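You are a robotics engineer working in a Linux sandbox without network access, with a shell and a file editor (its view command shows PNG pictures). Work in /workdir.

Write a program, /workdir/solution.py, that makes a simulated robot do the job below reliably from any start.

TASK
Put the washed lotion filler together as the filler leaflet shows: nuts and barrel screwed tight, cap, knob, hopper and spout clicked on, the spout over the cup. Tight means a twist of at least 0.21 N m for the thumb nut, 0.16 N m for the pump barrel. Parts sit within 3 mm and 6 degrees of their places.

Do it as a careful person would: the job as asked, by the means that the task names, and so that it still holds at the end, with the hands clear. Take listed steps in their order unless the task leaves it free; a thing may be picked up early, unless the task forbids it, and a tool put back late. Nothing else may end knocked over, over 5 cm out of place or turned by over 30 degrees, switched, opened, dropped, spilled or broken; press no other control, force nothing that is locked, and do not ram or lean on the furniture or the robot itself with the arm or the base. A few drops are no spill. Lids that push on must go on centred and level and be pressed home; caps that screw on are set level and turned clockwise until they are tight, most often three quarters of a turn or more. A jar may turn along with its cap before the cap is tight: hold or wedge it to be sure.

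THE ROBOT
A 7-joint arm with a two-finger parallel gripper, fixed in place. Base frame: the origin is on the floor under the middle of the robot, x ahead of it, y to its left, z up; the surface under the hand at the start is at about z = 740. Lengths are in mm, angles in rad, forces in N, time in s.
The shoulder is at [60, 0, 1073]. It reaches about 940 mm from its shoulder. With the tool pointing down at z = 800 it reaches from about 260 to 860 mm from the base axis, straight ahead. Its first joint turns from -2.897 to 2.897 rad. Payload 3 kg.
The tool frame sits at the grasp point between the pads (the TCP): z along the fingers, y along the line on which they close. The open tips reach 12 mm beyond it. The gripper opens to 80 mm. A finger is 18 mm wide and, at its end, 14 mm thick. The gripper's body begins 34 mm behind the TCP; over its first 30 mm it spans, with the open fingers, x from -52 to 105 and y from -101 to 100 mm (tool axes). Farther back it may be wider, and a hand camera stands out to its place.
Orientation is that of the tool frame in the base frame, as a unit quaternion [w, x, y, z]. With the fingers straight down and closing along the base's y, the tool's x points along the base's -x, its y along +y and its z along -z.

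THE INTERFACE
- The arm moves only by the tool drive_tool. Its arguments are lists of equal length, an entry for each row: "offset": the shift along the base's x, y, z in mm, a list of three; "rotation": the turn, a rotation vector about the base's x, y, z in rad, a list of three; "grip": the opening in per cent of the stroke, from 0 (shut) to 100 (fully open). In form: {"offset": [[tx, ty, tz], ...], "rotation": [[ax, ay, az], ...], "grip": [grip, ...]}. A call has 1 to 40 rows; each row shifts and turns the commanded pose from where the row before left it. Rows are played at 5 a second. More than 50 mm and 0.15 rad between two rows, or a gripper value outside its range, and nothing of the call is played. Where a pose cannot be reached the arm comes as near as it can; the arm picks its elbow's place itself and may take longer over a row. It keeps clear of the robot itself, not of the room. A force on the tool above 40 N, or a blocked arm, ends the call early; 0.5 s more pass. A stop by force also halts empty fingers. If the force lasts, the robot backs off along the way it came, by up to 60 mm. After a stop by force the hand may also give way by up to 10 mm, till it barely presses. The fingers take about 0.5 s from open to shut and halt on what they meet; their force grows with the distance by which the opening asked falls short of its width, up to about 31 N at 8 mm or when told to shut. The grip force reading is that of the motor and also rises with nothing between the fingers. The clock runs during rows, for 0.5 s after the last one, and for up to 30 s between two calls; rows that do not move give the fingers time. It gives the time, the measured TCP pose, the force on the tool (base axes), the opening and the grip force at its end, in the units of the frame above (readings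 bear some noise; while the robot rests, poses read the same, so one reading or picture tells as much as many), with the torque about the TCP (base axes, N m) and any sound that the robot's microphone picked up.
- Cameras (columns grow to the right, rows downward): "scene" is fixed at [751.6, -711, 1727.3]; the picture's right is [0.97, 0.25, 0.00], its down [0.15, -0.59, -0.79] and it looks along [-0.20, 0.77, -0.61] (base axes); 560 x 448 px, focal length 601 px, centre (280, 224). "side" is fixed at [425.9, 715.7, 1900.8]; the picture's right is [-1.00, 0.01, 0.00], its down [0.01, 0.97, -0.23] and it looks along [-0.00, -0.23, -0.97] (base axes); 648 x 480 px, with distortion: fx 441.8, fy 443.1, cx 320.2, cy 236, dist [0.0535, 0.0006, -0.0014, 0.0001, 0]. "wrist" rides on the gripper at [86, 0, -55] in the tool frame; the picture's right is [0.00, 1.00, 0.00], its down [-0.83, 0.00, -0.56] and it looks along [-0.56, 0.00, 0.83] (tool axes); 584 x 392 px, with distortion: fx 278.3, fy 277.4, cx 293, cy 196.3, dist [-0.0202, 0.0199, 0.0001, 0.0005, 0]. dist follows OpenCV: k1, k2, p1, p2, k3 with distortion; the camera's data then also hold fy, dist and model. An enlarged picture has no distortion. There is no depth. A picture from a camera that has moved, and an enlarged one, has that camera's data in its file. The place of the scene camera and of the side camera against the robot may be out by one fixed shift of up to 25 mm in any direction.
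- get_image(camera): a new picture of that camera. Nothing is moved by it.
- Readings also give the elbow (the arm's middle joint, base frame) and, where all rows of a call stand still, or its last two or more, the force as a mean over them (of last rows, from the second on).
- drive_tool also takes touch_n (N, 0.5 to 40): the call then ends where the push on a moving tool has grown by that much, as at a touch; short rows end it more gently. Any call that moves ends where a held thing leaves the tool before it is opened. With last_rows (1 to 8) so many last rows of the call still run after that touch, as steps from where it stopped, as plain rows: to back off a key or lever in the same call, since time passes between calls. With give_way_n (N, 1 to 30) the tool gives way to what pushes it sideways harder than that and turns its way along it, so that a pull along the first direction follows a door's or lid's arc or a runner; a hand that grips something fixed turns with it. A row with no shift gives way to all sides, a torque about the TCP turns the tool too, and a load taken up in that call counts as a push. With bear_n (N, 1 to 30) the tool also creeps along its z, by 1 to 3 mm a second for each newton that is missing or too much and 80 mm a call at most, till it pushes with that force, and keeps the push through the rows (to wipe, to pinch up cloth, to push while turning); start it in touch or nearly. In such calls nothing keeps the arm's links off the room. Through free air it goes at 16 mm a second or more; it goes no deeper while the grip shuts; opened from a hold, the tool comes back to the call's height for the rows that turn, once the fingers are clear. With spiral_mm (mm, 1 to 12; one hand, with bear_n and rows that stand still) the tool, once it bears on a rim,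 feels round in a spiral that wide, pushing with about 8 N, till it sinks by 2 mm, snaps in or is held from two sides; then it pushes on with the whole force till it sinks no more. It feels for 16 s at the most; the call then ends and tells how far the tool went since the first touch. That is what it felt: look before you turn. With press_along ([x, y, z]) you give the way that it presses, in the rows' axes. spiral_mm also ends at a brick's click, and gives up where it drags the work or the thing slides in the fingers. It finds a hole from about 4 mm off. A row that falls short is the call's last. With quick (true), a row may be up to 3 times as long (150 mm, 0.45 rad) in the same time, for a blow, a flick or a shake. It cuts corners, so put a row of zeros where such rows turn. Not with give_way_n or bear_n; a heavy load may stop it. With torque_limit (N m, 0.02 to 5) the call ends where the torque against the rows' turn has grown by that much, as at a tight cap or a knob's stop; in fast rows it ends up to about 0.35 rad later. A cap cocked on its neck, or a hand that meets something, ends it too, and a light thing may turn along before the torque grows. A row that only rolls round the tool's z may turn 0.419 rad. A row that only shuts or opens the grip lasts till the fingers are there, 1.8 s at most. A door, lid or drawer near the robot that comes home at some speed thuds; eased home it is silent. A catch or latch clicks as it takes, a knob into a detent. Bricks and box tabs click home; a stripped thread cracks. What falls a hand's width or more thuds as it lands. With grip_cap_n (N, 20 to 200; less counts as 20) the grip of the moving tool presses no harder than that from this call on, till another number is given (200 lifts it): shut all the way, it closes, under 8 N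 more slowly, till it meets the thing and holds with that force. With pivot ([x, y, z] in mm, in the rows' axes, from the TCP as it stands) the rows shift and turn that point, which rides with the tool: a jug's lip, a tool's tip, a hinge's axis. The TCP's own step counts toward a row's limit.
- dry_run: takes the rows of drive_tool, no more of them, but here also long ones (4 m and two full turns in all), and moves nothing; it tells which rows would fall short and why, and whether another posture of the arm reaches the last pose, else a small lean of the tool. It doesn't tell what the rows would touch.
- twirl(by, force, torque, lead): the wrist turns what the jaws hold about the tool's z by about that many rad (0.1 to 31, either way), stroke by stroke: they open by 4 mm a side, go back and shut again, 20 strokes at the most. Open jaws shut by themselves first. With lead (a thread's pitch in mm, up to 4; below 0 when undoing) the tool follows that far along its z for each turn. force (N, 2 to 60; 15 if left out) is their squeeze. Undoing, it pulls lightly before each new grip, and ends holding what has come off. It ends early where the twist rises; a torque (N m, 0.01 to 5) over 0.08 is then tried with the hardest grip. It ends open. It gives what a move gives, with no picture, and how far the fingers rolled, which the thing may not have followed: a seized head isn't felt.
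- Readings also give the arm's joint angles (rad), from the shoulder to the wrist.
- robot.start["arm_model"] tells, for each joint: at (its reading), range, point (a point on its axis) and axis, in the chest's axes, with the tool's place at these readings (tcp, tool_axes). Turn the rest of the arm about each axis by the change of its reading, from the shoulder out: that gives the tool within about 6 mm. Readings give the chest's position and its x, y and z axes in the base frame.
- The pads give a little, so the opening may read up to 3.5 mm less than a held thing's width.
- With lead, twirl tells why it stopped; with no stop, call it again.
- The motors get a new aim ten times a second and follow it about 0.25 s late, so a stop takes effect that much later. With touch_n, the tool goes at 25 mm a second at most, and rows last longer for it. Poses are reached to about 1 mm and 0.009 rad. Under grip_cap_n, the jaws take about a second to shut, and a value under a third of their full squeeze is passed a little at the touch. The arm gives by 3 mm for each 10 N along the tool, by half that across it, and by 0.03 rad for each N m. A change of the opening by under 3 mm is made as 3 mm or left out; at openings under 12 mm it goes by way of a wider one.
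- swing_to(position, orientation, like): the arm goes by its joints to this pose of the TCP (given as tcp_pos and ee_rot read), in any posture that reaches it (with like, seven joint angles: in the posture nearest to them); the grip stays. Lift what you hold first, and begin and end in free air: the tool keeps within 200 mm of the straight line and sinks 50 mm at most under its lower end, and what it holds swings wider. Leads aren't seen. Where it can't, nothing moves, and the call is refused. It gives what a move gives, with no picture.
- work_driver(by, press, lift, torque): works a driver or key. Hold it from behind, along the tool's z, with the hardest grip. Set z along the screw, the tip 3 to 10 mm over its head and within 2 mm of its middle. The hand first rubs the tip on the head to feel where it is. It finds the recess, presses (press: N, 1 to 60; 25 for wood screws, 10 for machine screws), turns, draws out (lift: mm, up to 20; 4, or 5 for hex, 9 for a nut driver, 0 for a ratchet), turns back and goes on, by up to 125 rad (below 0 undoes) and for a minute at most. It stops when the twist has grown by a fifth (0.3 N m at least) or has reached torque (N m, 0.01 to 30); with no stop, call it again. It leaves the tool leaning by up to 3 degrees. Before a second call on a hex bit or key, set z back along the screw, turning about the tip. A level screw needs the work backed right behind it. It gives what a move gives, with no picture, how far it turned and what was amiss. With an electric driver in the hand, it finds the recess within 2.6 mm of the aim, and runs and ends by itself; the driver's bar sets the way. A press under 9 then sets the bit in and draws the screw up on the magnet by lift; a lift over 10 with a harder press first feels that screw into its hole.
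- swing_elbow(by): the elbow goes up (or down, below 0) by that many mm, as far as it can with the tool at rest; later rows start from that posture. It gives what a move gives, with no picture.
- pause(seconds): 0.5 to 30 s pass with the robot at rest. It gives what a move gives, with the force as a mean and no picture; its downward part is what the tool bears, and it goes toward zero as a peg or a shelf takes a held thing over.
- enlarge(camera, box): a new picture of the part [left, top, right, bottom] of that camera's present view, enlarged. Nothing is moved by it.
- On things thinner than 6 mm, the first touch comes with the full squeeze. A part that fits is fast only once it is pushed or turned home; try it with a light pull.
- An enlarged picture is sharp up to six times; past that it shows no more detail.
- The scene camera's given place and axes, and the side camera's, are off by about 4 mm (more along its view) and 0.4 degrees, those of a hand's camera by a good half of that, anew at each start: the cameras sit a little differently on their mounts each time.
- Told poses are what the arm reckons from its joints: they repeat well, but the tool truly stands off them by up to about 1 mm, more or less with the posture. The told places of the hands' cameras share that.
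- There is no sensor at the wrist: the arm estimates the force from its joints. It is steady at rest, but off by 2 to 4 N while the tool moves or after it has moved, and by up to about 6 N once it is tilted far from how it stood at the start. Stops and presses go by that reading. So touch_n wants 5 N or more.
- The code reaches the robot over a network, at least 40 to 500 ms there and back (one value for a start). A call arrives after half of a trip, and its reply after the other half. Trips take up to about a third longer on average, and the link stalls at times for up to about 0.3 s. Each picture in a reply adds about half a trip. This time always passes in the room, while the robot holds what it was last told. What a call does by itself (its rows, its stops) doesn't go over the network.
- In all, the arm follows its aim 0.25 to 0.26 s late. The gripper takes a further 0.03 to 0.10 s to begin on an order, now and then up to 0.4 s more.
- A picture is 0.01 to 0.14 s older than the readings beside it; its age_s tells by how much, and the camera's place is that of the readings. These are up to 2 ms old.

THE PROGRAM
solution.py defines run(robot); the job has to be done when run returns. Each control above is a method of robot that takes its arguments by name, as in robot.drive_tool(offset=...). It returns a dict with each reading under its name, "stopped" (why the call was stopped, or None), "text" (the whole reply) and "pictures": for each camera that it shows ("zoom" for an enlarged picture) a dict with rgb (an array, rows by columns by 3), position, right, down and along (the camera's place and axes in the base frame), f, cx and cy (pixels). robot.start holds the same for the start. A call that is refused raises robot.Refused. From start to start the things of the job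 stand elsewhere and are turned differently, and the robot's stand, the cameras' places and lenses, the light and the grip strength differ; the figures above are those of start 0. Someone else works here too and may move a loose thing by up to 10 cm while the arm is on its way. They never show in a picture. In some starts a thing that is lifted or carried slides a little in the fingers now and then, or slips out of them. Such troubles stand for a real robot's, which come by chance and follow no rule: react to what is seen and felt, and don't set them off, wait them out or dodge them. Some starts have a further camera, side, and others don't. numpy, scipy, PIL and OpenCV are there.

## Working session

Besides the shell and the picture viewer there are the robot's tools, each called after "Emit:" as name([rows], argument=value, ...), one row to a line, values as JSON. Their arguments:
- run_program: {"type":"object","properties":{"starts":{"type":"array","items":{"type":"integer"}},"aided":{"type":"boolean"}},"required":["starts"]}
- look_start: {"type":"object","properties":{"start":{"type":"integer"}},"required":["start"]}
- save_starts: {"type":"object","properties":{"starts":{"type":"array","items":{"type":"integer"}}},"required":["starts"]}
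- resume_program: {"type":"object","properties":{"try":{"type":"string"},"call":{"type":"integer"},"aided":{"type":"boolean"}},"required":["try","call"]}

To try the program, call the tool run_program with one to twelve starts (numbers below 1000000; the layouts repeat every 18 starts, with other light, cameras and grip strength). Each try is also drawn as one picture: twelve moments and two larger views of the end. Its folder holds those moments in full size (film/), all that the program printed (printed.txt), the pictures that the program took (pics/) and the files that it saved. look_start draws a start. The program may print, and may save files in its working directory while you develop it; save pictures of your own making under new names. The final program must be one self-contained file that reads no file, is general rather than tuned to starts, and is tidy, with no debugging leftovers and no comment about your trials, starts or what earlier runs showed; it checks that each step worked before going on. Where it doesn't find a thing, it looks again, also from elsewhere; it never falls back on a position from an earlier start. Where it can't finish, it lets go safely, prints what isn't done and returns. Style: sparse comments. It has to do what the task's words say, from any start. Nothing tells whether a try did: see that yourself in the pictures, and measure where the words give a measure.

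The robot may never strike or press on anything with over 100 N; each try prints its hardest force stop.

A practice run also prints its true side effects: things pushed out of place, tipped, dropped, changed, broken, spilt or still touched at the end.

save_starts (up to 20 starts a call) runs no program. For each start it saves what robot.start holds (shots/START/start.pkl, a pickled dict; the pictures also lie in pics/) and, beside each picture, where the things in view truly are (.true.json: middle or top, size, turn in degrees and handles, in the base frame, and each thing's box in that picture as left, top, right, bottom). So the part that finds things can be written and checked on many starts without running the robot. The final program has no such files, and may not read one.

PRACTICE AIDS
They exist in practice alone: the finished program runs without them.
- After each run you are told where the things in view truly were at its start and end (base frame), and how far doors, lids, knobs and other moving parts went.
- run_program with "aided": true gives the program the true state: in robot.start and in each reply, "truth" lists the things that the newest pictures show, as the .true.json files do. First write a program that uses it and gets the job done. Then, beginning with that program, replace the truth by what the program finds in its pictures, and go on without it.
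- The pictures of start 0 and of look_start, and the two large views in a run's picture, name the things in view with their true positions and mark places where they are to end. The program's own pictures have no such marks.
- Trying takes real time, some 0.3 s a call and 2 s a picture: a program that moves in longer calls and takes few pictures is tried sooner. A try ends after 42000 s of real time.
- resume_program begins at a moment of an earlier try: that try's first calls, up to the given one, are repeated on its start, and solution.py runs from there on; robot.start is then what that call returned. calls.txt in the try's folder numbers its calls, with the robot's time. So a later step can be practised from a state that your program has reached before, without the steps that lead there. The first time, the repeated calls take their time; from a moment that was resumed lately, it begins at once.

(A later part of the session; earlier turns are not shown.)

```bash
cd /workdir; ls; wc -l src/*
```

```text
dev
mont.py
old
pics
runs
shots
solution.py
src
start0
tab.py
   106 src/00_head.py
   155 src/10_shape.py
   141 src/20_parts.py
   204 src/30_fit.py
   132 src/35_find.py
   233 src/40_arm.py
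   245 src/50_scene.py
   372 src/60_plan.py
   458 src/70_work.py
   200 src/80_job.py
  2246 total
```

```bash
cd /workdir; cat src/70_work.py
```

```text
# ---------------------------------------------------------------- handling

PARTS = ("base", "tray 1", "tray 2", "cover", "gasket", "block", "lid", "knob", "hopper", "barrel", "piston", "cap",
         "valve 1", "valve 2", "nut 1", "nut 2", "spout", "collar", "cup")
AROUND = np.vstack([np.eye(3), -np.eye(3)])


class Worker:
    def __init__(self, robot):
        self.arm, self.scene = Arm(robot), Scene()
        self.planner = Planner(self.arm, self.scene)
        self.held = self.grasp = self.grip = self.origin = None

    @property
    def load(self):
        return (shape_of(self.held), self.grip) if self.held else None

    # ------------------------------------------------------------ moving

    def holding(self):
        if self.held and self.arm.opening < self.grasp.hold.width - 5:
            self.scene.last[self.held], self.held = self.arm.tool @ self.grip, None
        return bool(self.held)

    def check_grip(self):
        name = self.held
        if name and not self.holding():
            raise Failed(f"the {name} slipped out of the fingers")

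    def move(self, path, speed=160.0, **options):
        stopped = len(path) and self.arm.follow(path, speed, **options)
        self.check_grip()
        if stopped:
            raise Failed(f"the arm stopped on its way: {stopped}")

    def travel(self, goal, opening=None):
        """Up, across and gently down. The fingers open or shut only on the way across."""
        arm = self.arm
        opening = arm.asked if opening is None else opening
        self.planner.shunned.append(goal)
        up, over, down = self.planner.route(goal, max(opening, arm.opening), self.load)
        self.move(up, rest=0)
        arm.asked = opening
        self.move(over)
        self.move(down, 25.0, touch_n=15)
        if 3 < np.linalg.norm(arm.miss(goal)[0]) < 10:
            arm.aim = pose(arm.tool[:3, 3], arm.aim[:3, :3])
            self.move([goal], 25.0, touch_n=15)
        shift, turn = arm.miss(goal)
        log('travel', goal[:3, 3], 'tops', over[[0, -1], 2, 3].round(), 'miss', np.linalg.norm([shift, turn], axis=1) * [1, 100], 'astray', round(arm.astray))  #dev
        if np.linalg.norm(shift) > 6 or np.linalg.norm(turn) > 0.05:
            raise Failed("the arm did not get where it was to go")
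        self.planner.shunned.pop()

    def stand_clear(self):
        """Raise the empty hand well above the parts, and bring the elbow back up."""
        arm = self.arm
        azimuth = bearing(arm.tool[:3, 3])
        self.travel(pose(heading(azimuth) * 560 + EZ * (TABLE + 340), fingers_down(azimuth)))
        posture = arm.chain.solve(arm.tool[None])[0][0]
        if np.abs(posture - arm.joints).max() > 0.15:
            arm.call("swing_to", position=arm.reading["tcp_pos"], orientation=arm.reading["ee_rot"], like=posture.tolist())

    # ------------------------------------------------------------ looking

    def picture(self, points, margin=8.0):
        view = self.arm.picture((points[:, None] + margin * AROUND).reshape(-1, 3))
        view.loads = [self.load] if self.held else []
        return view

    def station(self, azimuth):
        self.travel(pose(heading(azimuth) * 660 + EZ * (TABLE + 360), fingers_down(azimuth + np.pi / 2, -0.6)), 80)

    def calibrate(self):
        arm = self.arm
        for azimuth in (0.4, 0.0, 0.8):
            self.station(azimuth)
            views = []
            for opening in (80, 55, 30):
                arm.grip(opening)
                views.append(arm.picture(apply(arm.tool, pad_shape(opening + 16).edges[:, None, :3] + 8 * AROUND).reshape(-1, 3)))
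            score = calibrate(arm.mount, views)
            log('calibrated', (inv(arm.told) @ arm.mount)[:3, 3], f'{score:.2f}')  #dev
            if score > 0.5:
                return
            arm.mount[:] = arm.told
        raise Failed("the camera does not see the finger pads")

    def survey(self, shift=0.0):
        """Look over the whole table from above; tells where each loose part may be that is not where it was."""
        scene, views = self.scene, []
        azimuths = np.radians(np.linspace(-45, 100, 12) + shift)
        for azimuth in azimuths[::1 if bearing(self.arm.tool[:3, 3]) < azimuths.mean() else -1]:
            self.station(azimuth)
            views.append(self.arm.picture(box=np.tile(self.arm.lens.size, 2) * [0.175, 0.175, 0.825, 0.825]))
        if scene.built and scene.follow_base(views) < 0.5:
            apart = Scene()
            apart.find(["base"], views)
            scene.move_base(apart.places.get("base", scene.places["base"]))
        stray = []
        for name in PARTS:
            if name not in scene.places:
                stray.append(name)
            elif name not in scene.built and not (name == "base" and scene.built):
                fit = scene.locate(name, scene.places[name], views)
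                scene.places[name] = fit.T
                stray += [name] * int(fit.score < 0.65)
                log('  tray', show(fit.T), f'{fit.score:.2f}') if 'tray' in name else 0  #dev
        leads = scene.find(stray, views)
        if "rack" in scene.places:
            scene.follow_trays()
        log('survey: stray', stray if len(stray) < 9 else len(stray), 'missing', [n for n in stray if n not in scene.places], *[f'{n} {show(scene.places[n])}' for n in stray if n in scene.places and len(stray) < 9])  #dev
        return leads

    def look_round(self, name):
        """Views of a part from up to three sides, with the fingers higher than it could stand."""
        points, views = self.scene.cloud([name]), []
        foot = np.r_[points[:, :2].mean(axis=0), points[:, 2].min()]
        tall = min(np.ptp(shape_of(name).skin, axis=0).max(), 135)
        for yaws in np.split(bearing(foot) - self.arm.chain.range[6].mean() + np.linspace(-2.3, 2.3, 12), 3):
            tools = [backed(pose(foot, fingers_down(yaw, lean)), tall + back)
                     for back in (45, 100, 160) for lean in (0, 0.3, -0.3) for yaw in yaws]
            merit = self.planner.merits(tools, 80, [name], watch=points[::7], need=12) * np.repeat([1, 0.7, 0.5], 12)
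            if merit.any():
                self.travel(tools[int(np.argmax(merit))], 80)
                views.append(self.picture(points, 60 if name in STRIPS else 25))
        return views

    def examine(self, name, leads):
        """Find out from close by at which of the leads a part is and how it lies; gives the views that show it."""
        scene, best, shown, tried = self.scene, Fit(None, 0.58, 0.0), [], [np.zeros(3)]
        for T in leads:
            middle = apply(T, shape_of(name).middle)
            if best.score < 0.72 and len(tried) < 6 and np.linalg.norm(np.array(tried) - middle, axis=1).min() > 10:
                tried.append(middle)
                scene.places[name] = T
                scene.last.setdefault(name, T)
                views = self.look_round(name)
                fit = scene.identify(name, T, views)
                log('  examine', name, T[:3, 3], len(views), 'views:', show(fit.T), f'score {fit.score:.2f} seen {fit.seen:.2f}'); record('fit', name, fit.T, views); tell(kind_of(name))  #dev
                if fit.score > best.score:
                    best, shown = fit, views
        scene.places.pop(name, None)
        if shown:
            scene.places[name] = best.T
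        return shown

    def sight(self, name, views):
        """Fit a loose part again from close by."""
        old = self.scene.places[name]
        fit = self.scene.locate(name, old, views, sag=1.5)
        T = fit.T
        if SYMMETRY[kind_of(name)] > 2 and T[:3, 2] @ old[:3, 2] > 0:
            T = pose(T[:3, 3], rot(swing(old[:3, 2], T[:3, 2])) @ old[:3, :3])
        log('  sight', name, show(T), 'moved', T[:3, 3] - old[:3, 3], f'score {fit.score:.2f} seen {fit.seen:.2f}'); record('fit', name, T, views)  #dev
        if judge(shape_of(name), T, views[-1:], self.scene.others(name, "rails")).score < 0.55:
            raise Failed(f"the {name} is not where it was")
        self.scene.places[name] = T
        change = inv(old) @ T
        return np.linalg.norm(change[:3, 3]) < 8 and np.linalg.norm(rotvec(change[:3, :3])) < 0.2

    def weigh_up(self):
        """Measure how the held part sits in the fingers, where it may have slid."""
        shape = shape_of(self.held)
        view = self.picture(apply(self.arm.tool @ self.grip, shape.skin), 12)
        view.loads, tool = [], view.tool

        def fit_from(slide, tip, slack):
            T = shifted(turned(tool @ self.grip, tool[:3, 1] * tip, tool[:3, 3]), -EZ * slide)
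            return fit_shape(shape, T, [view], slack, reach=(5, 3, 1.5, 0.8, 0.5), axes=tool[:3, :3], centre=tool[:3, 3])

        roll = 0.05 if self.held in ("spout", "cover") else 0.01
        fit = fit_from(0, 0, (2, 1, 1, roll, 0.04, roll))
        starts = itertools.product((0, 3, 6, 10, 15), (0, -0.12, 0.12, -0.3, 0.3) if fit.score < 0.8 else (0,))
        others = [fit_from(slide, tip, (3, 1, 3, 2 * roll, 0.1, 2 * roll)) for slide, tip in starts]
        fit = max([fit] + [other for other in others if other.score > fit.score + 0.035], key=lambda fit: fit.score)
        change = inv(tool) @ fit.T @ inv(self.grip)
        log('  in hand', self.held, change[:3, 3], rotvec(change[:3, :3]) * 100, f'score {fit.score:.2f} seen {fit.seen:.2f}'); record('hand', self.held, fit.T, [view])  #dev
        if fit.score < 0.45:
            raise Failed(f"the {self.held} does not sit in the fingers as it should")
        self.grip = inv(tool) @ fit.T

    def aim_at(self, site, spin):
        """Hold the part beside its seat so that the camera sees where it enters, and measure the target there."""
        arm, scene, target = self.arm, self.scene, site.target
        shape, T, wide = shape_of(target), scene.places[target], self.held in STRIPS
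        entries = apply(site.at(scene, site.rise), [(x, 0, 0) for x in ((-STUD_X, STUD_X) if wide else (0,))])
        radius = 14 if wide else min(shape_of(self.held).skin[:, 0].max(), 27) + 6
        tool = site.at(scene, site.rise) @ spin @ inv(self.grip)
        ways = [heading(bearing(tool[:3, 1]) + k * np.pi / 4) for k in range(8)]
        asides = [0 * EX] + [r * way for r in (38, 72, 110) + (150, 190) * wide for way in ways]
        offsets = np.array([d + z * EZ for d in asides for z in (20, 50)])
        merit = self.planner.merits([shifted(tool, d) for d in offsets], arm.opening, rises=(30, 60, 90, 120), load=self.load, need=8)
        for k in np.flatnonzero(merit):
            view = arm.preview(shifted(tool, offsets[k]))
            view.loads = [self.load]
            trace = Trace(view, shape, T, scene.others(target, *FIXTURES))
            near = np.linalg.norm(apply(T, trace.points)[:, None] - entries, axis=2) < radius + 6
            merit[k] = merit[k] ** 0.3 * (np.sqrt(trace.weight @ near).sum() + 0.01) / (1 + np.linalg.norm(offsets[k]) / 300)
            merit[k] *= min(0.1 + 3 * trace.weight.sum() / trace.total, 1) ** wide
        if not merit.any():
            raise Failed(f"there is no room to look at the {target}")
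        first = offsets[np.argmax(merit)]
        second = offsets[np.argmax(merit * np.minimum(np.linalg.norm(offsets - first, axis=1), 90))]
        views = []
        for offset in (first, second):
            self.travel(shifted(tool, offset))
            views.append(self.picture(entries, radius + 12))

        def measure():
            slack, others = (2, 2, 1, 0, 0, 0.01 * wide), scene.others(target, *FIXTURES)
            return fit_shape(shape, scene.places[target], views, slack, others, hop=2.5)

        fit = measure()
        if fit.score < 0.75:
            scene.follow_base(views)
            fit = measure()
        log('  target', target, first.round(), second.round(), 'moved', fit.T[:3, 3] - T[:3, 3], f'yaw {np.degrees(bearing(fit.T[:3, 0])):.2f} score {fit.score:.2f} seen {fit.seen:.2f}'); record('fit', target, fit.T, views)  #dev
        if fit.score < 0.58:
            raise Failed(f"the {target} is not where it was")
        scene.places[target] = fit.T

    # ------------------------------------------------------------ taking and leaving

    def take(self, name, grasp):
        """Grip a loose part; tells False if it lies so differently that the hold has to be chosen anew."""
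        arm, scene, hold = self.arm, self.scene, grasp.hold
        views, merit = [], self.planner.regrade(name, grasp)
        for back in (75, 34):
            near = backed(scene.places[name] @ grasp.spin @ hold.T, back)
            self.move([near], 25.0, touch_n=12) if views else self.travel(near, grasp.opening)
            views.append(self.picture(scene.cloud([name])))
            if not self.sight(name, views) or self.planner.regrade(name, grasp) < 0.35 * merit:
                log('!! replan', name, f'{merit:.2f} -> {self.planner.regrade(name, grasp):.2f}')  #dev
                self.move([backed(arm.aim, 75 - back)])
                return False
        T = scene.places[name] @ grasp.spin
        tool = T @ hold.T
        way = tool[:3, 2]
        arm.trim(backed(tool, 28), way, tool[:3, 1] if name in STRIPS else way)
        left = np.clip(arm.miss(tool)[0] @ way, 24, 32)
        touched = arm.lower(np.clip(28, left - 1, left + 0.5), 10, way)
        if np.linalg.norm(arm.miss(tool)[0]) > (3 if touched else 4.5):
            trouble = f"the fingers met something beside the {name}"
            arm.unload()
        else:
            arm.grip(0)
            off = apply(inv(arm.tool), tool[:3, 3])
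            log('  gripped', name, arm.opening, arm.reading['grasp_force'], 'off', off, arm.force)  #dev
            if -4.5 < arm.opening - hold.width < 1.3:
                self.held, self.grasp, self.grip = name, grasp, shifted(inv(hold.T), off * [1, 0, 1])
                self.origin = scene.places.pop(name) @ grasp.spin, grasp
                return True
            trouble = f"the fingers shut to {arm.opening:.0f} mm on the {name}"
            arm.grip(grasp.opening)
        self.planner.shunned += [tool, turned(tool, way * np.pi)]
        self.move([backed(tool, 75)], 60.0)
        raise Failed(trouble)

    def let_go(self):
        arm = self.arm
        arm.unload()
        self.scene.places[self.held] = arm.tool @ self.grip
        self.held = None
        arm.grip(self.grasp.opening)
        self.move([backed(arm.aim, 75)], 60.0)

    def put_back(self):
        """Put the held part down by feel, the same side up as it was taken: at a free spot, or else where it was."""
        with contextlib.suppress(Failed):
            self.weigh_up()
        place, self.grasp = self.origin
        tool, skin = place @ inv(self.grip), apply(place, shape_of(self.held).skin)
        foot = np.r_[skin[:, :2].mean(axis=0), skin[:, 2].min()]
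        spots = self.scene.free_spots(self.held, np.linalg.norm((skin - foot)[:, :2], axis=1).max() + 8)
        tools = [shifted(turned(tool, EZ * k * np.pi / 6, foot), spot - foot + EZ * 10) for spot in spots for k in range(12)]
        merit = self.planner.merits(tools, self.grasp.opening, rises=(40,), backs=(35, 75), load=self.load, need=6)
        tool = tools[int(np.argmax(merit))] if merit.any() else tool
        self.travel(shifted(tool, EZ * 35))
        self.arm.trim(shifted(tool, EZ * 25))
        self.put_down_here()

    def put_down_here(self):
        self.arm.lower(apply(self.arm.tool @ self.grip, shape_of(self.held).skin)[:, 2].min() - TABLE + 3, 7, step=2.5)
        self.let_go()

    def sink(self, site, spin, allowed):
        """Lower the held part into a site by feel; tells whether it got there, but for the gap allowed."""
        arm = self.arm

        def gap():
            self.check_grip()
            return (arm.tool @ self.grip)[2, 3] - site.at(self.scene, site.rest)[2, 3]

        tool = site.at(self.scene, site.rise + 4) @ spin @ inv(self.grip)
        arm.trim(tool, idle=unit(tool[:3, 1] * [1, 1, 0]) if self.held in STRIPS else EZ)
        for attempt, touch in enumerate((7, 12, 12, 12, 12)):
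            before = gap()
            if attempt > 1 and site.target:
                arm.rows([], rest=3, bear_n=9, spiral_mm=3)
                arm.aim = arm.tool
            if not arm.lower(gap() - 4 * (not site.fall), touch, step=2.5 if self.held == "cover" else 5) and not site.fall:
                arm.lower(gap() + 3, touch, step=1.5)
            log(f'  sink gap {gap():.2f}', 'off', (arm.tool @ self.grip)[:2, 3] - site.at(self.scene)[:2, 3], arm.force)  #dev
            if gap() < (allowed if attempt else 1.6):
                return True
            if attempt > 1 and gap() > before - 3:
                break
        arm.unload()
        self.move([shifted(arm.aim, EZ * (site.rise - site.rest - gap() + 15))], 40.0)
        return False

    def set_down(self, site, grasp):
        """Bring the held part to rest in a site, still in the fingers."""
        for allowed in (1.6, 1.6, np.clip(site.rise - site.rest - 4, 1.6, 6)):
            self.weigh_up()
            if site.target:
                self.aim_at(site, grasp.spin)
            self.travel(site.at(self.scene, site.rise + 20) @ grasp.spin @ inv(self.grip))
            self.weigh_up()
            if self.sink(site, grasp.spin, allowed):
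                self.grasp = grasp
                return
        raise Failed(f"the {self.held} does not go in")

    def drag(self, name, closer):
        """Pull a strip by one end, either closer or into the open; tells whether that could be tried."""
        arm, T = self.arm, self.scene.places[name]
        end = -np.sign(T[:3, 0] @ T[:3, 3])
        shift = unit(T[:3, 0] * [1, 1, 0]) * end * 70 if closer else self.scene.way_out(name) * 35
        options = [(hold, spin) for along in (60, -60, 85, -85, 100, -100) for hold in top_holds(name, along)
                   for spin in spins_of(name, T) if (spin @ hold.T)[0, 3] * end > 0 or not closer]
        merit, opened = self.planner.rate([T @ spin @ hold.T for hold, spin in options], [hold.openings for hold, _ in options],
                                          [name], backs=(35, 75))
        best = np.argmax(merit * [hold.merit for hold, _ in options])
        if merit[best] and self.take(name, Grasp(*options[best], opened[best])):
            self.move([shifted(arm.aim, EZ * 14)], 20.0)
            self.move([shifted(arm.aim, shift)], 25.0, touch_n=14)
            arm.lower(17, 7, step=1.5)
            self.let_go()
        return bool(merit[best])

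    def slide(self, name):
        """Draw a strip into the open with the shut fingertips on its back; tells whether that could be tried."""
        arm, T, skin = self.arm, self.scene.places[name], self.scene.cloud([name])
        shift, tools = self.scene.way_out(name) * 30, []
        for along in (0, 30, -30, 60, -60):
            spot = (skin.mean(axis=0) + along * T[:3, 0])[:2]
            top = skin[np.linalg.norm(skin[:, :2] - spot, axis=1) < 18, 2].max()
            tools += [pose([*spot, top + 12], fingers_down(bearing(T[:3, 0]) + k * np.pi / 4)) for k in range(8)]
        merit = np.repeat([1, 0.7, 0.7, 0.4, 0.4], 8)
        for share in (0, 1):
            merit *= self.planner.merits([shifted(tool, shift * share) for tool in tools], 0, [name], backs=(25, 50))
        if merit.any():
            self.travel(backed(tools[int(np.argmax(merit))], 40), 0)
            arm.lower(55, 6, step=2.0)
            arm.rows([shift / 40] * 40, bear_n=7)
            arm.aim = arm.tool
            self.move([backed(arm.tool, 50)], 60.0)
            self.examine(name, [shifted(T, shift)])
        return merit.any()

    # ------------------------------------------------------------ fastening

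    def press(self, most):
        """Push down bit by bit until a snap is heard or that force is reached."""
        arm = self.arm
        clicks = arm.clicks
        arm.rows([], rest=3)
        start, top, force = arm.force, arm.tool[2, 3], np.zeros(3)
        inward = -unit(arm.tool[:3, 3] * [1, 1, 0])
        for _ in range(24):
            if arm.clicks > clicks or force[2] > most or top - arm.tool[2, 3] > 4:
                break
            stopped = arm.rows([-1.2 * EZ + 0.28 * force * [1, 1, 0] + 0.36 * inward * (force[2] > 1.5)], rest=2)
            force = arm.force - start
            if stopped:
                break
        log(f'  pressed {top - arm.tool[2, 3]:.1f}', force, 'snap' * (arm.clicks > clicks))  #dev
        arm.unload()

    def push_home(self, name, seat, height, opening):
        """Press a part down with the fingertips, if there is room for that."""
        arm, place = self.arm, seat.at(self.scene)
        point, yaws = apply(place, EZ * height), bearing(place[:3, 0]) + np.arange(48) * np.pi / 24
        tools = [pose(point - R @ [9 * np.sign(lean), 0, 12], R) for lean in (0, -0.7, 0.7, -0.85, 0.85, -1, 1)
                 for R in (fingers_down(yaw, lean) for yaw in yaws)]
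        own = apply(place, shape_of(name).skin)
        own = own[own[:, 2] > point[2] + 8]
        tools = [shifted(tool, EZ * 4) for tool in tools if HAND_BOXES.distance(apply(inv(tool), own)) > 4
                 and finger_boxes(opening).distance(apply(inv(tool), own)) > 0.7]
        merit = self.planner.merits(tools, opening, [name], seat.target, rises=(8,), backs=(30, 60))
        if not merit.any():
            return
        if name == "spout":
            # Fingers that stand askew to the tube swivel it.
            merit *= 1e-4 + (np.array(tools)[:, :3, 1] @ place[:3, 0]) ** 26
        tool = tools[int(np.argmax(merit))]
        self.travel(backed(tool, 60), opening)
        self.move([shifted(tool, EZ * 6)], 25.0, touch_n=12)
        arm.trim(shifted(tool, EZ * 2))
        clicks = arm.clicks
        arm.lower(10, 6, step=1.5)
        log(f'  tips touch {arm.tool[2, 3] - tool[2, 3] + 4:.1f}', tool[:3, 2])  #dev
        if arm.clicks == clicks:
            self.press(32)
        arm.unload()
        self.move([shifted(arm.aim, EZ * 5), backed(shifted(arm.aim, EZ * 5), 60)], 60.0)
        if arm.clicks == clicks:
            self.planner.shunned.append(tool)

    def screw(self, name, seat, pitch, torque, turns=None):
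        """Turn a part in strokes, within the widest sector that has room, until it is tight or by so many turns.

        Tells how high it should then stand over its seat.
        """
        arm, hold = self.arm, holds(kind_of(name))[0]
        opening, bottom = hold.width + 16, seat.at(self.scene)[:3, 3]
        height = self.scene.places[name][2, 3] - bottom[2]
        centre = bottom + EZ * (height + hold.T[2, 3])
        yaws = bearing(bottom) - arm.chain.range[6].mean() - np.arange(-2.4, 2.41, 0.1)
        tools = [pose(centre, fingers_down(yaw)) for yaw in yaws]
        free = self.planner.merits(tools, opening + 4, [name], seat.target, rises=(-height,), backs=(40,)) > 0.25
        runs = [list(run) for good, run in itertools.groupby(range(len(yaws)), free.__getitem__) if good]
        sector = max(runs, key=len, default=[])
        if len(sector) < 7:
            raise Failed(f"there is no room to turn the {name}")
        spare = max(len(sector) - 19, 2) // 2
        first, stroke = tools[sector[spare]], yaws[sector[spare]] - yaws[sector[-1 - spare]]
        log('  sector', len(sector), 'stroke', round(stroke, 2))  #dev
        self.travel(backed(first, 45), opening)
        arm.trim(backed(first, 28))
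        if arm.lower(28, 10):
            raise Failed(f"the fingers met something beside the {name}")
        done = 0.0
        while done < (turns or seat.rest / pitch + 2.5):
            q0 = arm.joints[6]  #dev
            stopped = arm.call("twirl", by=stroke, force=15, torque=torque, lead=pitch)
            done += float(arm.reading.get("fingers rolled", 0.0)) / (2 * np.pi)
            log(f'  twirl rolled {done * 2 * np.pi:.1f} dq7 {arm.joints[6] - q0:.2f}', arm.tool[:3, 3] - centre, arm.reading.get('strokes'))  #dev
            if stopped:
                break
            arm.asked = opening
            self.move([shifted(first, -EZ * min(done * pitch, height + 0.5))])
        arm.asked, tight = opening, "twist" in (stopped or "")
        if tight:
            # The twist is only roughly felt, so a last slow stroke goes well past it.
            self.move([shifted(first, EZ * (arm.tool[2, 3] - first[2, 3]))])
            arm.grip(0)
            arm.rows(np.zeros((24, 3)), [-EZ * min(stroke, 0.9) / 24] * 24, torque_limit=1.9 * torque)
            log(f'  nipped {rotvec(first[:3, :3] @ arm.tool[:3, :3].T)[2]:.2f}', arm.reading['ft_torque'], arm.reading['grasp_force'])  #dev
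            arm.grip(opening)
        self.move([backed(arm.tool, 75)], 60.0)
        if tight:
            return 0.0
        if stopped or not turns:
            raise Failed(f"the {name} did not come tight: {stopped}")
        return max(height - (done - 0.8) * pitch, 0.0)
```

Emit:
resume_program(try="063_start166", call=236, aided=true)

```text
start 166: the program ran to its end; ended at 1338 s after 248 calls; force stops 0; side effects: none; picture: runs/067_start166/film.png
truly, at the start (base frame, mm): filler base middle [381.0, 467.0, 777.0], turned -53.0 degrees; valve block middle [221.0, 728.0, 759.0], turned -45.0 degrees; check valve middle [-31.0, 645.0, 759.0], turned 93.0 degrees; check valve middle [41.0, 604.0, 759.0], turned 143.0 degrees; gasket middle [111.0, 617.0, 755.0], turned -45.0 degrees; port cover middle [166.0, 672.0, 766.0], turned -45.0 degrees; piston middle [578.0, 225.0, 812.0], turned -46.0 degrees; dose collar middle [587.0, 128.0, 753.0], turned 145.0 degrees; drip cup middle [435.0, 214.0, 756.0], turned -46.0 degrees; hopper lid middle [510.0, 288.0, 760.0], turned -46.0 degrees; thumb nut middle [54.0, 536.0, 753.0], turned 14.0 degrees; thumb nut middle [220.0, 382.0, 748.0], turned 69.0 degrees; pump barrel middle [630.0, 256.0, 764.0], turned 104.0 degrees; barrel cap middle [500.0, 121.0, 754.0], turned 65.0 degrees; plunger knob middle [580.0, 65.0, 758.0], turned -46.0 degrees; spout middle [686.0, 158.0, 752.0], turned -95.0 degrees
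truly, at the end (base frame, mm): filler base middle [381.0, 466.0, 777.0], turned -53.0 degrees; valve block middle [413.0, 490.0, 765.0], turned -53.0 degrees; check valve middle [446.0, 446.0, 777.0], turned 57.0 degrees; check valve middle [380.0, 534.0, 777.0], turned 121.0 degrees; gasket middle [412.0, 491.0, 781.0], turned -53.0 degrees; port cover middle [412.0, 491.0, 796.0], turned -53.0 degrees; piston middle [578.0, 225.0, 812.0], turned -46.0 degrees; dose collar middle [587.0, 128.0, 753.0], turned 145.0 degrees; drip cup middle [435.0, 214.0, 756.0], turned -46.0 degrees; hopper lid middle [510.0, 288.0, 760.0], turned -46.0 degrees; thumb nut middle [473.0, 410.0, 801.0], turned -72.0 degrees; thumb nut middle [353.0, 570.0, 801.0], turned 47.0 degrees; pump barrel middle [412.0, 491.0, 841.0], turned -14.0 degrees; barrel cap middle [500.0, 121.0, 754.0], turned 65.0 degrees; plunger knob middle [580.0, 65.0, 758.0], turned -46.0 degrees; spout middle [686.0, 158.0, 752.0], turned -95.0 degrees
[481] Stopped: dev stop. Not done: piston, cap, collar, knob, cup, spout, hopper, lid.
end 484 calls 1338 s, cpu 8
```

```bash
cd /workdir; cat src/80_job.py; cat dev/turnstat.py
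```

```text
# ---------------------------------------------------------------- the job

class Step:
    """A step of the leaflet.

    A thread is its pitch, the twist to reach and, for a part that is only started, the number of turns.
    A push is the height and the opening to press at.
    """

    def __init__(self, name, target, offset, rise, rest=0.0, fall=False, thread=None, push=None, click=False):
        self.name, self.thread, self.push, self.click = name, thread, push, click
        self.seat = Site(pose(offset), target, rise, rest, fall, press=bool(push) and not fall)
        self.loose = rest if thread else 0.0


STEPS = [
    Step("block", "base", (0, ROW_Y, PLATE), 65),
    Step("valve 1", "block", (-PORT_X, 0, 12), 16),
    Step("valve 2", "block", (PORT_X, 0, 12), 16),
    Step("gasket", "base", (0, ROW_Y, 39), 37, 7, fall=True),
    Step("cover", "base", (0, ROW_Y, 43.1), 33, 1.5, fall=True),
    # The first nut holds its end of the cover down while the second one is tightened.
    Step("nut 1", "base", (-STUD_X, ROW_Y, 53.4), 22, 7.2, thread=(1.25, 0.3, 2.5)),
    Step("nut 2", "base", (STUD_X, ROW_Y, 53.4), 22, 7.2, thread=(1.25, 0.3)),
    Step("nut 1", "base", (-STUD_X, ROW_Y, 53.4), 22, 7.2, thread=(1.25, 0.3)),
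    Step("barrel", "cover", (0, 0, 10.4), 12.5, 6, thread=(3.0, 0.25)),
    Step("piston", "barrel", (0, 0, 11.6), 84),
    Step("cap", "piston", (0, 0, 71), 64, 16, fall=True, push=(18, 16), click=True),
    Step("collar", "piston", (0, 0, 89), 46),
    Step("knob", "piston", (0, 0, 120.8), 14.5, 1.2, push=(27, 0), click=True),
    Step("cup", "base", (*RING, PLATE), 6),
    Step("spout", "cover", (PORT_X, 0, 10.4), 16.5, 1.3, push=(33, 12), click=True),
    Step("hopper", "cover", (-PORT_X, 0, 10.4), 12.5, 1.3, push=(110, 44), click=True),
    Step("lid", "hopper", (0, 0, 103), 7.5, push=(30, 0)),
]
# Each new survey looks from places that are shifted by so many degrees.
SHIFTS = (0, 6, -6, 3, -3, 0, 5, -5, 2)


class Job(Worker):
    clicks_due = 0

    def get_ready(self):
        self.calibrate()
        for shift in SHIFTS[:3]:
            self.survey(shift)
            missing = [name for name in PARTS if name not in self.scene.places]
            if not missing:
                return self.scene.furnish()
        raise Failed(f"not to be seen: {', '.join(missing)}")

    def carry(self, name, first, site, last):
        """Take a part to a site and leave it in the fingers there; tells False if it has to be planned anew."""
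        if not self.take(name, first):
            return False
        self.move([shifted(self.arm.aim, EZ * 35)], 40.0)
        self.set_down(site, last)
        return True

    def make_room(self, name, sites):
        """Put aside one loose part that is in the hand's way at one of the sites; tells whether there was one."""
        movable = [step.name for step in STEPS if step.name in self.scene.places and step.name not in self.scene.built]
        for site in sites:
            for other in self.planner.obstacles(name, site, [part for part in movable if part not in STRIPS]):
                merit, move = self.planner.next_move(other, None)
                if merit > 0.02:
                    if self.carry(other, *move):
                        self.let_go()
                    return True
        return False

    def bring(self, step):
        """Take the part to its seat, by way of other places where it needs a new hold."""
        name, arm = step.name, self.arm
        for _ in range(9):
            if name not in self.scene.places:
                raise Failed(f"the {name} is not to be seen")
            if arm.astray > 15:
                self.stand_clear()
            merit, move = self.planner.next_move(name, step.seat)
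            if merit < 0.04 and self.make_room(name, [Site(self.scene.places[name]), step.seat]):
                continue
            far = np.linalg.norm(self.scene.places[name][:2, 3]) > 780
            if name in STRIPS and merit < (0.08 if far else 0.02) and (self.drag(name, far) or not move and self.slide(name)):
                continue
            if not move:
                raise Failed(f"there is no hold on the {name}")
            if self.carry(name, *move):
                _, site, grasp = move
                if site is not step.seat:
                    self.let_go()
                    if site.to_go < np.inf:
                        self.examine(name, [shape_of(name).rested(self.scene.places[name], TRAY)])
                    continue
                if site.press and grasp.hold.can_press and (arm.clicks < self.clicks_due or not step.click):
                    self.press(27 if step.click else 12)
                return self.let_go()
        raise Failed(f"the {name} cannot be brought to its seat")

    def confirm(self, step, height, views=None):
        """Count the part as built in if it is seen to sit at that height over its seat; tells whether it is."""
        name, scene, shape = step.name, self.scene, shape_of(step.name)
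        views = views or [self.picture(apply(step.seat.at(scene, height), shape.skin))]
        droop, most = (0.05, 0.12) if name == "spout" else (0.04, (0.05, 0.022)) if name in STRIPS else (0.01, 0.08)
        for doubtful in (False, True):
            if doubtful:
                scene.follow_base(views)
            seat, others = step.seat.at(scene, height), scene.others(name, *FIXTURES)
            fit = fit_shape(shape, seat, views, (1, 1, 2, droop, droop, 0.03), others, centre=seat[:3, 3], hop=2.0 * doubtful)
            if name == "spout":
                fit.score = min(fit.score, judge(SHAPES["tube"], fit.T, views, others).score + 0.05)
            off = inv(seat) @ fit.T
            turn = rotvec(off[:3, :3])
            log('  confirm', name, off[:3, 3], np.degrees(turn), f'score {fit.score:.2f} seen {fit.seen:.2f}'); record('fit', name, fit.T, views); tell(kind_of(name))  #dev
            miss = np.linalg.norm(off[:3, 3])
            if fit.score > 0.5 and miss < (3.5 if doubtful else 2.2) and np.linalg.norm(turn[:2] / most) < 1 and abs(turn[2]) < 0.065:
                scene.build_in(name, step.seat, height)
                scene.places[name][:2, 3] = fit.T[:2, 3]
                return True
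        return False

    def click_home(self, step, pops):
        """Press the part until it clicks; after a pop, also the earlier ones that may have come loose."""
        for done in [step, step] + STEPS[:STEPS.index(step)][::-1]:
            if done.push and self.arm.clicks < self.clicks_due and (done is step or self.arm.pops > pops):
                self.push_home(done.name, done.seat, *done.push)

    def install(self, step):
        name, scene, pops, height = step.name, self.scene, self.arm.pops, 0.0
        if name not in scene.built:
            self.bring(step)
            if not self.confirm(step, step.loose):
                raise Failed(f"the {name} does not sit in its place")
        if step.thread:
            height = self.screw(name, step.seat, *step.thread)
            scene.build_in(name, step.seat, height)
        elif self.arm.clicks < self.clicks_due:
            self.click_home(step, pops)
        else:
            return
        if not self.confirm(step, height) or (step.click and self.arm.clicks < self.clicks_due):
            if step.click:
                del scene.built[name]
            raise Failed(f"the {name} is not home")

    def recover(self, step, shift):
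        """Put down what is in the fingers, look the table over again, and see how the parts in doubt lie."""
        name, scene, shape = step.name, self.scene, shape_of(step.name)
        if name == "spout":
            scene.built.pop(name, None)
        self.arm.unload()
        if self.holding():
            self.put_back()
        self.stand_clear()
        leads = self.survey(shift)
        own = leads.pop(name, [scene.places.get(name)])
        for other, poses in leads.items():
            if other not in ("base", *FIXTURES):
                self.examine(other, poses)
        if name not in scene.built:
            seat, last = step.seat.at(scene, step.loose), scene.last.get(name, *own[:1])
            seats = [seat] if np.linalg.norm((last - seat)[:2, 3]) < 100 else []
            views = self.examine(name, own[:1] + seats + own[1:3] + [shape.rested(last, scene.floor(last[:3, 3]))])
            if views and np.linalg.norm(apply(scene.places[name] - seat, [0 * EZ, shape.middle / 2]), axis=1).max() < 4:
                self.confirm(step, step.loose, views)

    def carry_out(self, step):
        self.clicks_due = self.arm.clicks + step.click
        for shift in (None, *SHIFTS):
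            try:
                if shift is not None:
                    self.recover(step, shift)
                return self.install(step)
            except TROUBLES as why:
                print(f"{step.name}: {why}")
                if not isinstance(why, Failed): log('!! ERROR', traceback.format_exc())  #dev
                if ONCE: raise  #dev
        raise Failed(f"gave up on the {step.name}")

    def withdraw(self):
        """End with the fingers empty and clear of everything."""
        self.arm.unload()
        for action in (self.put_back, self.put_down_here):
            with contextlib.suppress(*TROUBLES):
                if self.holding():
                    action()
        with contextlib.suppress(*TROUBLES):
            self.stand_clear()


def run(robot):
    job, left = Job(robot), list(STEPS)
    try:
        job.get_ready()
        while left:
            job.carry_out(left[0])
            left.pop(0)
    except TROUBLES as why:
        print(f"Stopped: {why}. Not done: {', '.join(dict.fromkeys(step.name for step in left))}.")
    job.withdraw()
import glob,re,sys,numpy as np
for f in sorted(g for p in sys.argv[1:] for g in glob.glob(f'/workdir/runs/{p}*/log.txt')):
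    L=open(f).read().split('\n'); step=None; seq={}; rolled={}; stroke={}
    for k,l in enumerate(L):
        m=re.search(r'== mark (.*) cpu',l)
        if m: step=m.group(1)
        m=re.search(r'twirl rolled ([\d.]+)',l)
        if m: rolled[step]=float(m.group(1))
        m=re.search(r'stroke ([\d.]+)',l)
        if m: stroke[step]=float(m.group(1))
        m=re.search(r'truth (nut|barrel) \[(.*?)\] .* yaw (\S+)',l)
        if m:
            p=np.array(m.group(2).split(','),float)
            if p[2]>798:
                key=next((q for q in seq if q[0]==m.group(1) and np.hypot(q[1]-p[0],q[2]-p[1])<15),(m.group(1),p[0],p[1])); seq.setdefault(key,[]).append((p[2],float(m.group(3))))
    print(f[-20:-8],' | '.join(f'{k[0]} {v[0][0]:.0f}>{v[-1][0]:.0f} {(v[0][1]-v[-1][1]+180)%360-180:5.0f}' for k,v in seq.items()),rolled,list(stroke.values()))
```

```bash
cd /workdir; grep -n -E "nipped|twirl|sector|mark|truth (nut|barrel)|heard|crack" runs/067_start166/log.txt | cut -c1-200 | tail -60; python3 dev/turnstat.py 067 063_start166; cat dev/build.py
```

```text
51:[312 713s]   twirl rolled 19.1 dq7 0.79 [-0.33 -0.76 -3.96] 1
52:[314 722s]   twirl rolled 20.0 dq7 0.78 [-0.23 -1.16 -3.96] 1
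53:[316 732s]   twirl rolled 20.9 dq7 0.79 [-0.53 -0.66 -3.26] 1
54:[318 740s]   twirl rolled 21.8 dq7 0.78 [-0.03 -1.16 -4.36] 1
55:[320 749s]   twirl rolled 22.7 dq7 0.78 [-0.43 -0.96 -4.46] 1
56:[322 758s]   twirl rolled 23.6 dq7 0.79 [ 0.07 -0.26 -4.36] 1
57:[324 767s]   twirl rolled 24.5 dq7 0.78 [-0.33 -1.26 -4.46] 1
58:[326 776s]   twirl rolled 25.4 dq7 0.79 [-0.43 -1.06 -5.06] 1
59:[328 785s]   twirl rolled 26.3 dq7 0.78 [-0.53 -1.16 -5.06] 1
60:[330 793s]   twirl rolled 27.2 dq7 0.78 [-0.23 -1.36 -4.86] 1
61:[332 802s]   twirl rolled 28.1 dq7 0.78 [-0.13 -1.36 -5.46] 1
62:[334 811s]   twirl rolled 29.1 dq7 0.78 [-0.03 -1.16 -5.06] 1
63:[336 820s]   twirl rolled 30.0 dq7 0.77 [-0.43 -1.46 -6.16] 1
64:[338 829s]   twirl rolled 30.9 dq7 0.79 [-0.03 -2.06 -5.96] 1
65:[340 838s]   twirl rolled 31.8 dq7 0.78 [-0.63 -1.46 -5.66] 1
66:[342 846s]   twirl rolled 32.7 dq7 0.79 [ 0.07 -1.76 -6.46] 1
67:[344 855s]   twirl rolled 33.6 dq7 0.78 [ 0.27 -1.76 -6.06] 1
68:[346 864s]   twirl rolled 34.5 dq7 0.78 [-0.23 -1.86 -6.36] 1
69:[348 873s]   twirl rolled 35.4 dq7 0.78 [-0.73 -1.26 -7.16] 1
70:[350 882s]   twirl rolled 36.3 dq7 0.78 [-0.03 -2.06 -6.16] 1
71:[352 891s]   twirl rolled 37.2 dq7 0.78 [-0.23 -1.66 -7.86] 1
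72:[354 900s]   twirl rolled 38.1 dq7 0.77 [-0.83 -1.46 -7.46] 1
73:[356 914s]    > twirl {'by': np.float64(0.9000000000000012), 'force': 15, 'torque': 0.3, 'lead': 1.25} | ft_force: [-1.1, 0.9, -0.6] mean force: [-1.15, 0.93, -0.65] opening: 44.7 fingers rolled: 0
74:[356 914s]   twirl rolled 38.3 dq7 0.23 [ 0.27 -1.66 -7.26] 2
76:[359 924s]   nipped 0.63 [0.42, -0.27, 0.11] 35.2
78:[362 928s]    truth nut [473.0, 410.0, 801.0] [793.0, 810.0] yaw -73.0 tilt 0 
79:[362 928s]    truth nut [353.0, 570.0, 806.0] [797.0, 814.0] yaw -128.0 tilt 0 
80:[362 928s] == mark nut 1b cpu 4
81:[362 928s]   sector 21 stroke 1.8
86:[370 952s]   twirl rolled 1.8 dq7 1.62 [-0.33 -0.9  -0.81] 2
87:[372 964s]   twirl rolled 3.6 dq7 1.61 [-0.03 -0.2  -1.21] 2
88:[374 975s]   twirl rolled 5.4 dq7 1.60 [-0.23 -0.1  -0.71] 2
89:[376 986s]   twirl rolled 7.2 dq7 1.61 [-0.33 -1.   -1.71] 2
90:[378 998s]   twirl rolled 9.0 dq7 1.60 [-0.13 -0.2  -2.01] 2
91:[380 1009s]   twirl rolled 10.8 dq7 1.60 [-0.23 -0.5  -2.31] 2
92:[382 1021s]   twirl rolled 12.6 dq7 1.61 [-0.13 -0.2  -2.21] 2
93:[384 1033s]   twirl rolled 14.4 dq7 1.60 [-0.23 -0.5  -2.51] 2
94:[386 1045s]   twirl rolled 16.2 dq7 1.61 [-0.03 -0.2  -2.41] 2
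95:[388 1056s]   twirl rolled 18.0 dq7 1.60 [-0.23 -0.7  -4.01] 2
96:[390 1068s]   twirl rolled 19.8 dq7 1.61 [-0.23 -0.7  -4.11] 2
97:[392 1080s]   twirl rolled 21.6 dq7 1.60 [-0.03  0.1  -5.01] 2
98:[394 1107s]    > twirl {'by': np.float64(1.8000000000000016), 'force': 15, 'torque': 0.3, 'lead': 1.25} | ft_force: [-2.7, -0.6, -0.3] mean force: [-2.74, -0.67, -0.28] opening: 44.7 fingers rolled
99:[394 1107s]   twirl rolled 22.8 dq7 1.28 [-0.53 -1.   -3.91] 4
101:[397 1117s]   nipped 0.48 [-0.03, 0.05, 0.09] 33.0
103:[400 1121s]    truth nut [473.0, 410.0, 801.0] [793.0, 810.0] yaw -72.0 tilt 0 
104:[400 1121s]    truth nut [353.0, 570.0, 801.0] [793.0, 810.0] yaw 47.0 tilt 0 
105:[400 1121s] == mark barrel cpu 4
137:[456 1226s]    truth barrel [412.0, 491.0, 847.0] [799.0, 894.0] yaw -15.0 tilt 0 
138:[456 1226s]   sector 49 stroke 1.8
143:[463 1244s]   twirl rolled 1.8 dq7 1.58 [ 1.44  0.55 -0.73] 2
144:[465 1255s]   twirl rolled 3.6 dq7 1.61 [ 1.24  0.45 -2.13] 2
145:[467 1266s]   twirl rolled 5.4 dq7 1.64 [ 1.34  0.65 -2.43] 2
146:[469 1278s]   twirl rolled 7.2 dq7 1.63 [ 1.94  0.65 -3.13] 2
147:[471 1289s]   twirl rolled 9.0 dq7 1.64 [ 1.24  0.85 -4.33] 2
148:[473 1301s]   twirl rolled 10.8 dq7 1.64 [ 0.54  0.05 -4.73] 2
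149:[475 1320s]    > twirl {'by': np.float64(1.8000000000000016), 'force': 15, 'torque': 0.25, 'lead': 3.0} | ft_force: [-1.0, -0.3, -0.2] mean force: [-1.01, -0.28, -0.12] opening: 57.6 fingers rolle
150:[475 1320s]   twirl rolled 11.9 dq7 1.52 [ 0.74  0.15 -5.33] 3
152:[478 1327s]   nipped 0.14 [-0.01, -0.13, -0.23] 35.0
154:[481 1331s]    truth barrel [412.0, 491.0, 841.0] [793.0, 888.0] yaw -14.0 tilt 0 
155:[481 1331s] == mark piston cpu 8
063_start166 nut 809>801    21 | nut 809>801    13 | barrel 847>841    -3 {'nut 1': 16.2, 'nut 2': 38.3, 'nut 1b': 21.8, 'barrel': 11.9} [1.8, 0.9, 1.8, 1.8]
067_start166 nut 809>801    35 | nut 806>801  -175 | barrel 847>841    -1 {'nut 2': 38.3, 'nut 1b': 22.8, 'barrel': 11.9} [0.9, 1.8, 1.8]
"""python3 dev/build.py final | devfile [run=FOLDER step=NAME once=1 stop=NAME]"""
import sys,glob,pickle,base64,zlib,os,re
os.chdir('/workdir')
opt=dict(a.split('=',1) for a in sys.argv[2:])
src=[open(f).read() for f in sorted(glob.glob('src/*.py'))]
text='\n\n'.join(s.rstrip('\n')+'\n' for s in src)
if sys.argv[1]=='final':
    text=''.join(l for l in text.splitlines(True) if not l.rstrip().endswith('#dev'))
else:
    state=None
    if 'run' in opt:
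        state=pickle.load(open(f'runs/{opt["run"]}/marks.pkl','rb'))[opt['step']]
        print('resume try',opt['run'],'call',pickle.loads(zlib.decompress(state))['call'])
    text+='\n\nSTATE=%r\n'%(base64.b64encode(state) if state else None)
    text+=open('dev/harness.py').read()+f'\nONCE={int(opt.get("once",0))}; STOP={opt.get("stop")!r}; LATE={int(opt.get("late",0))}\n'+open(f'dev/{sys.argv[1]}.py').read()
open('solution.py','w').write(text)
compile(text,'solution.py','exec'); print(len(text.splitlines()),'lines')
```

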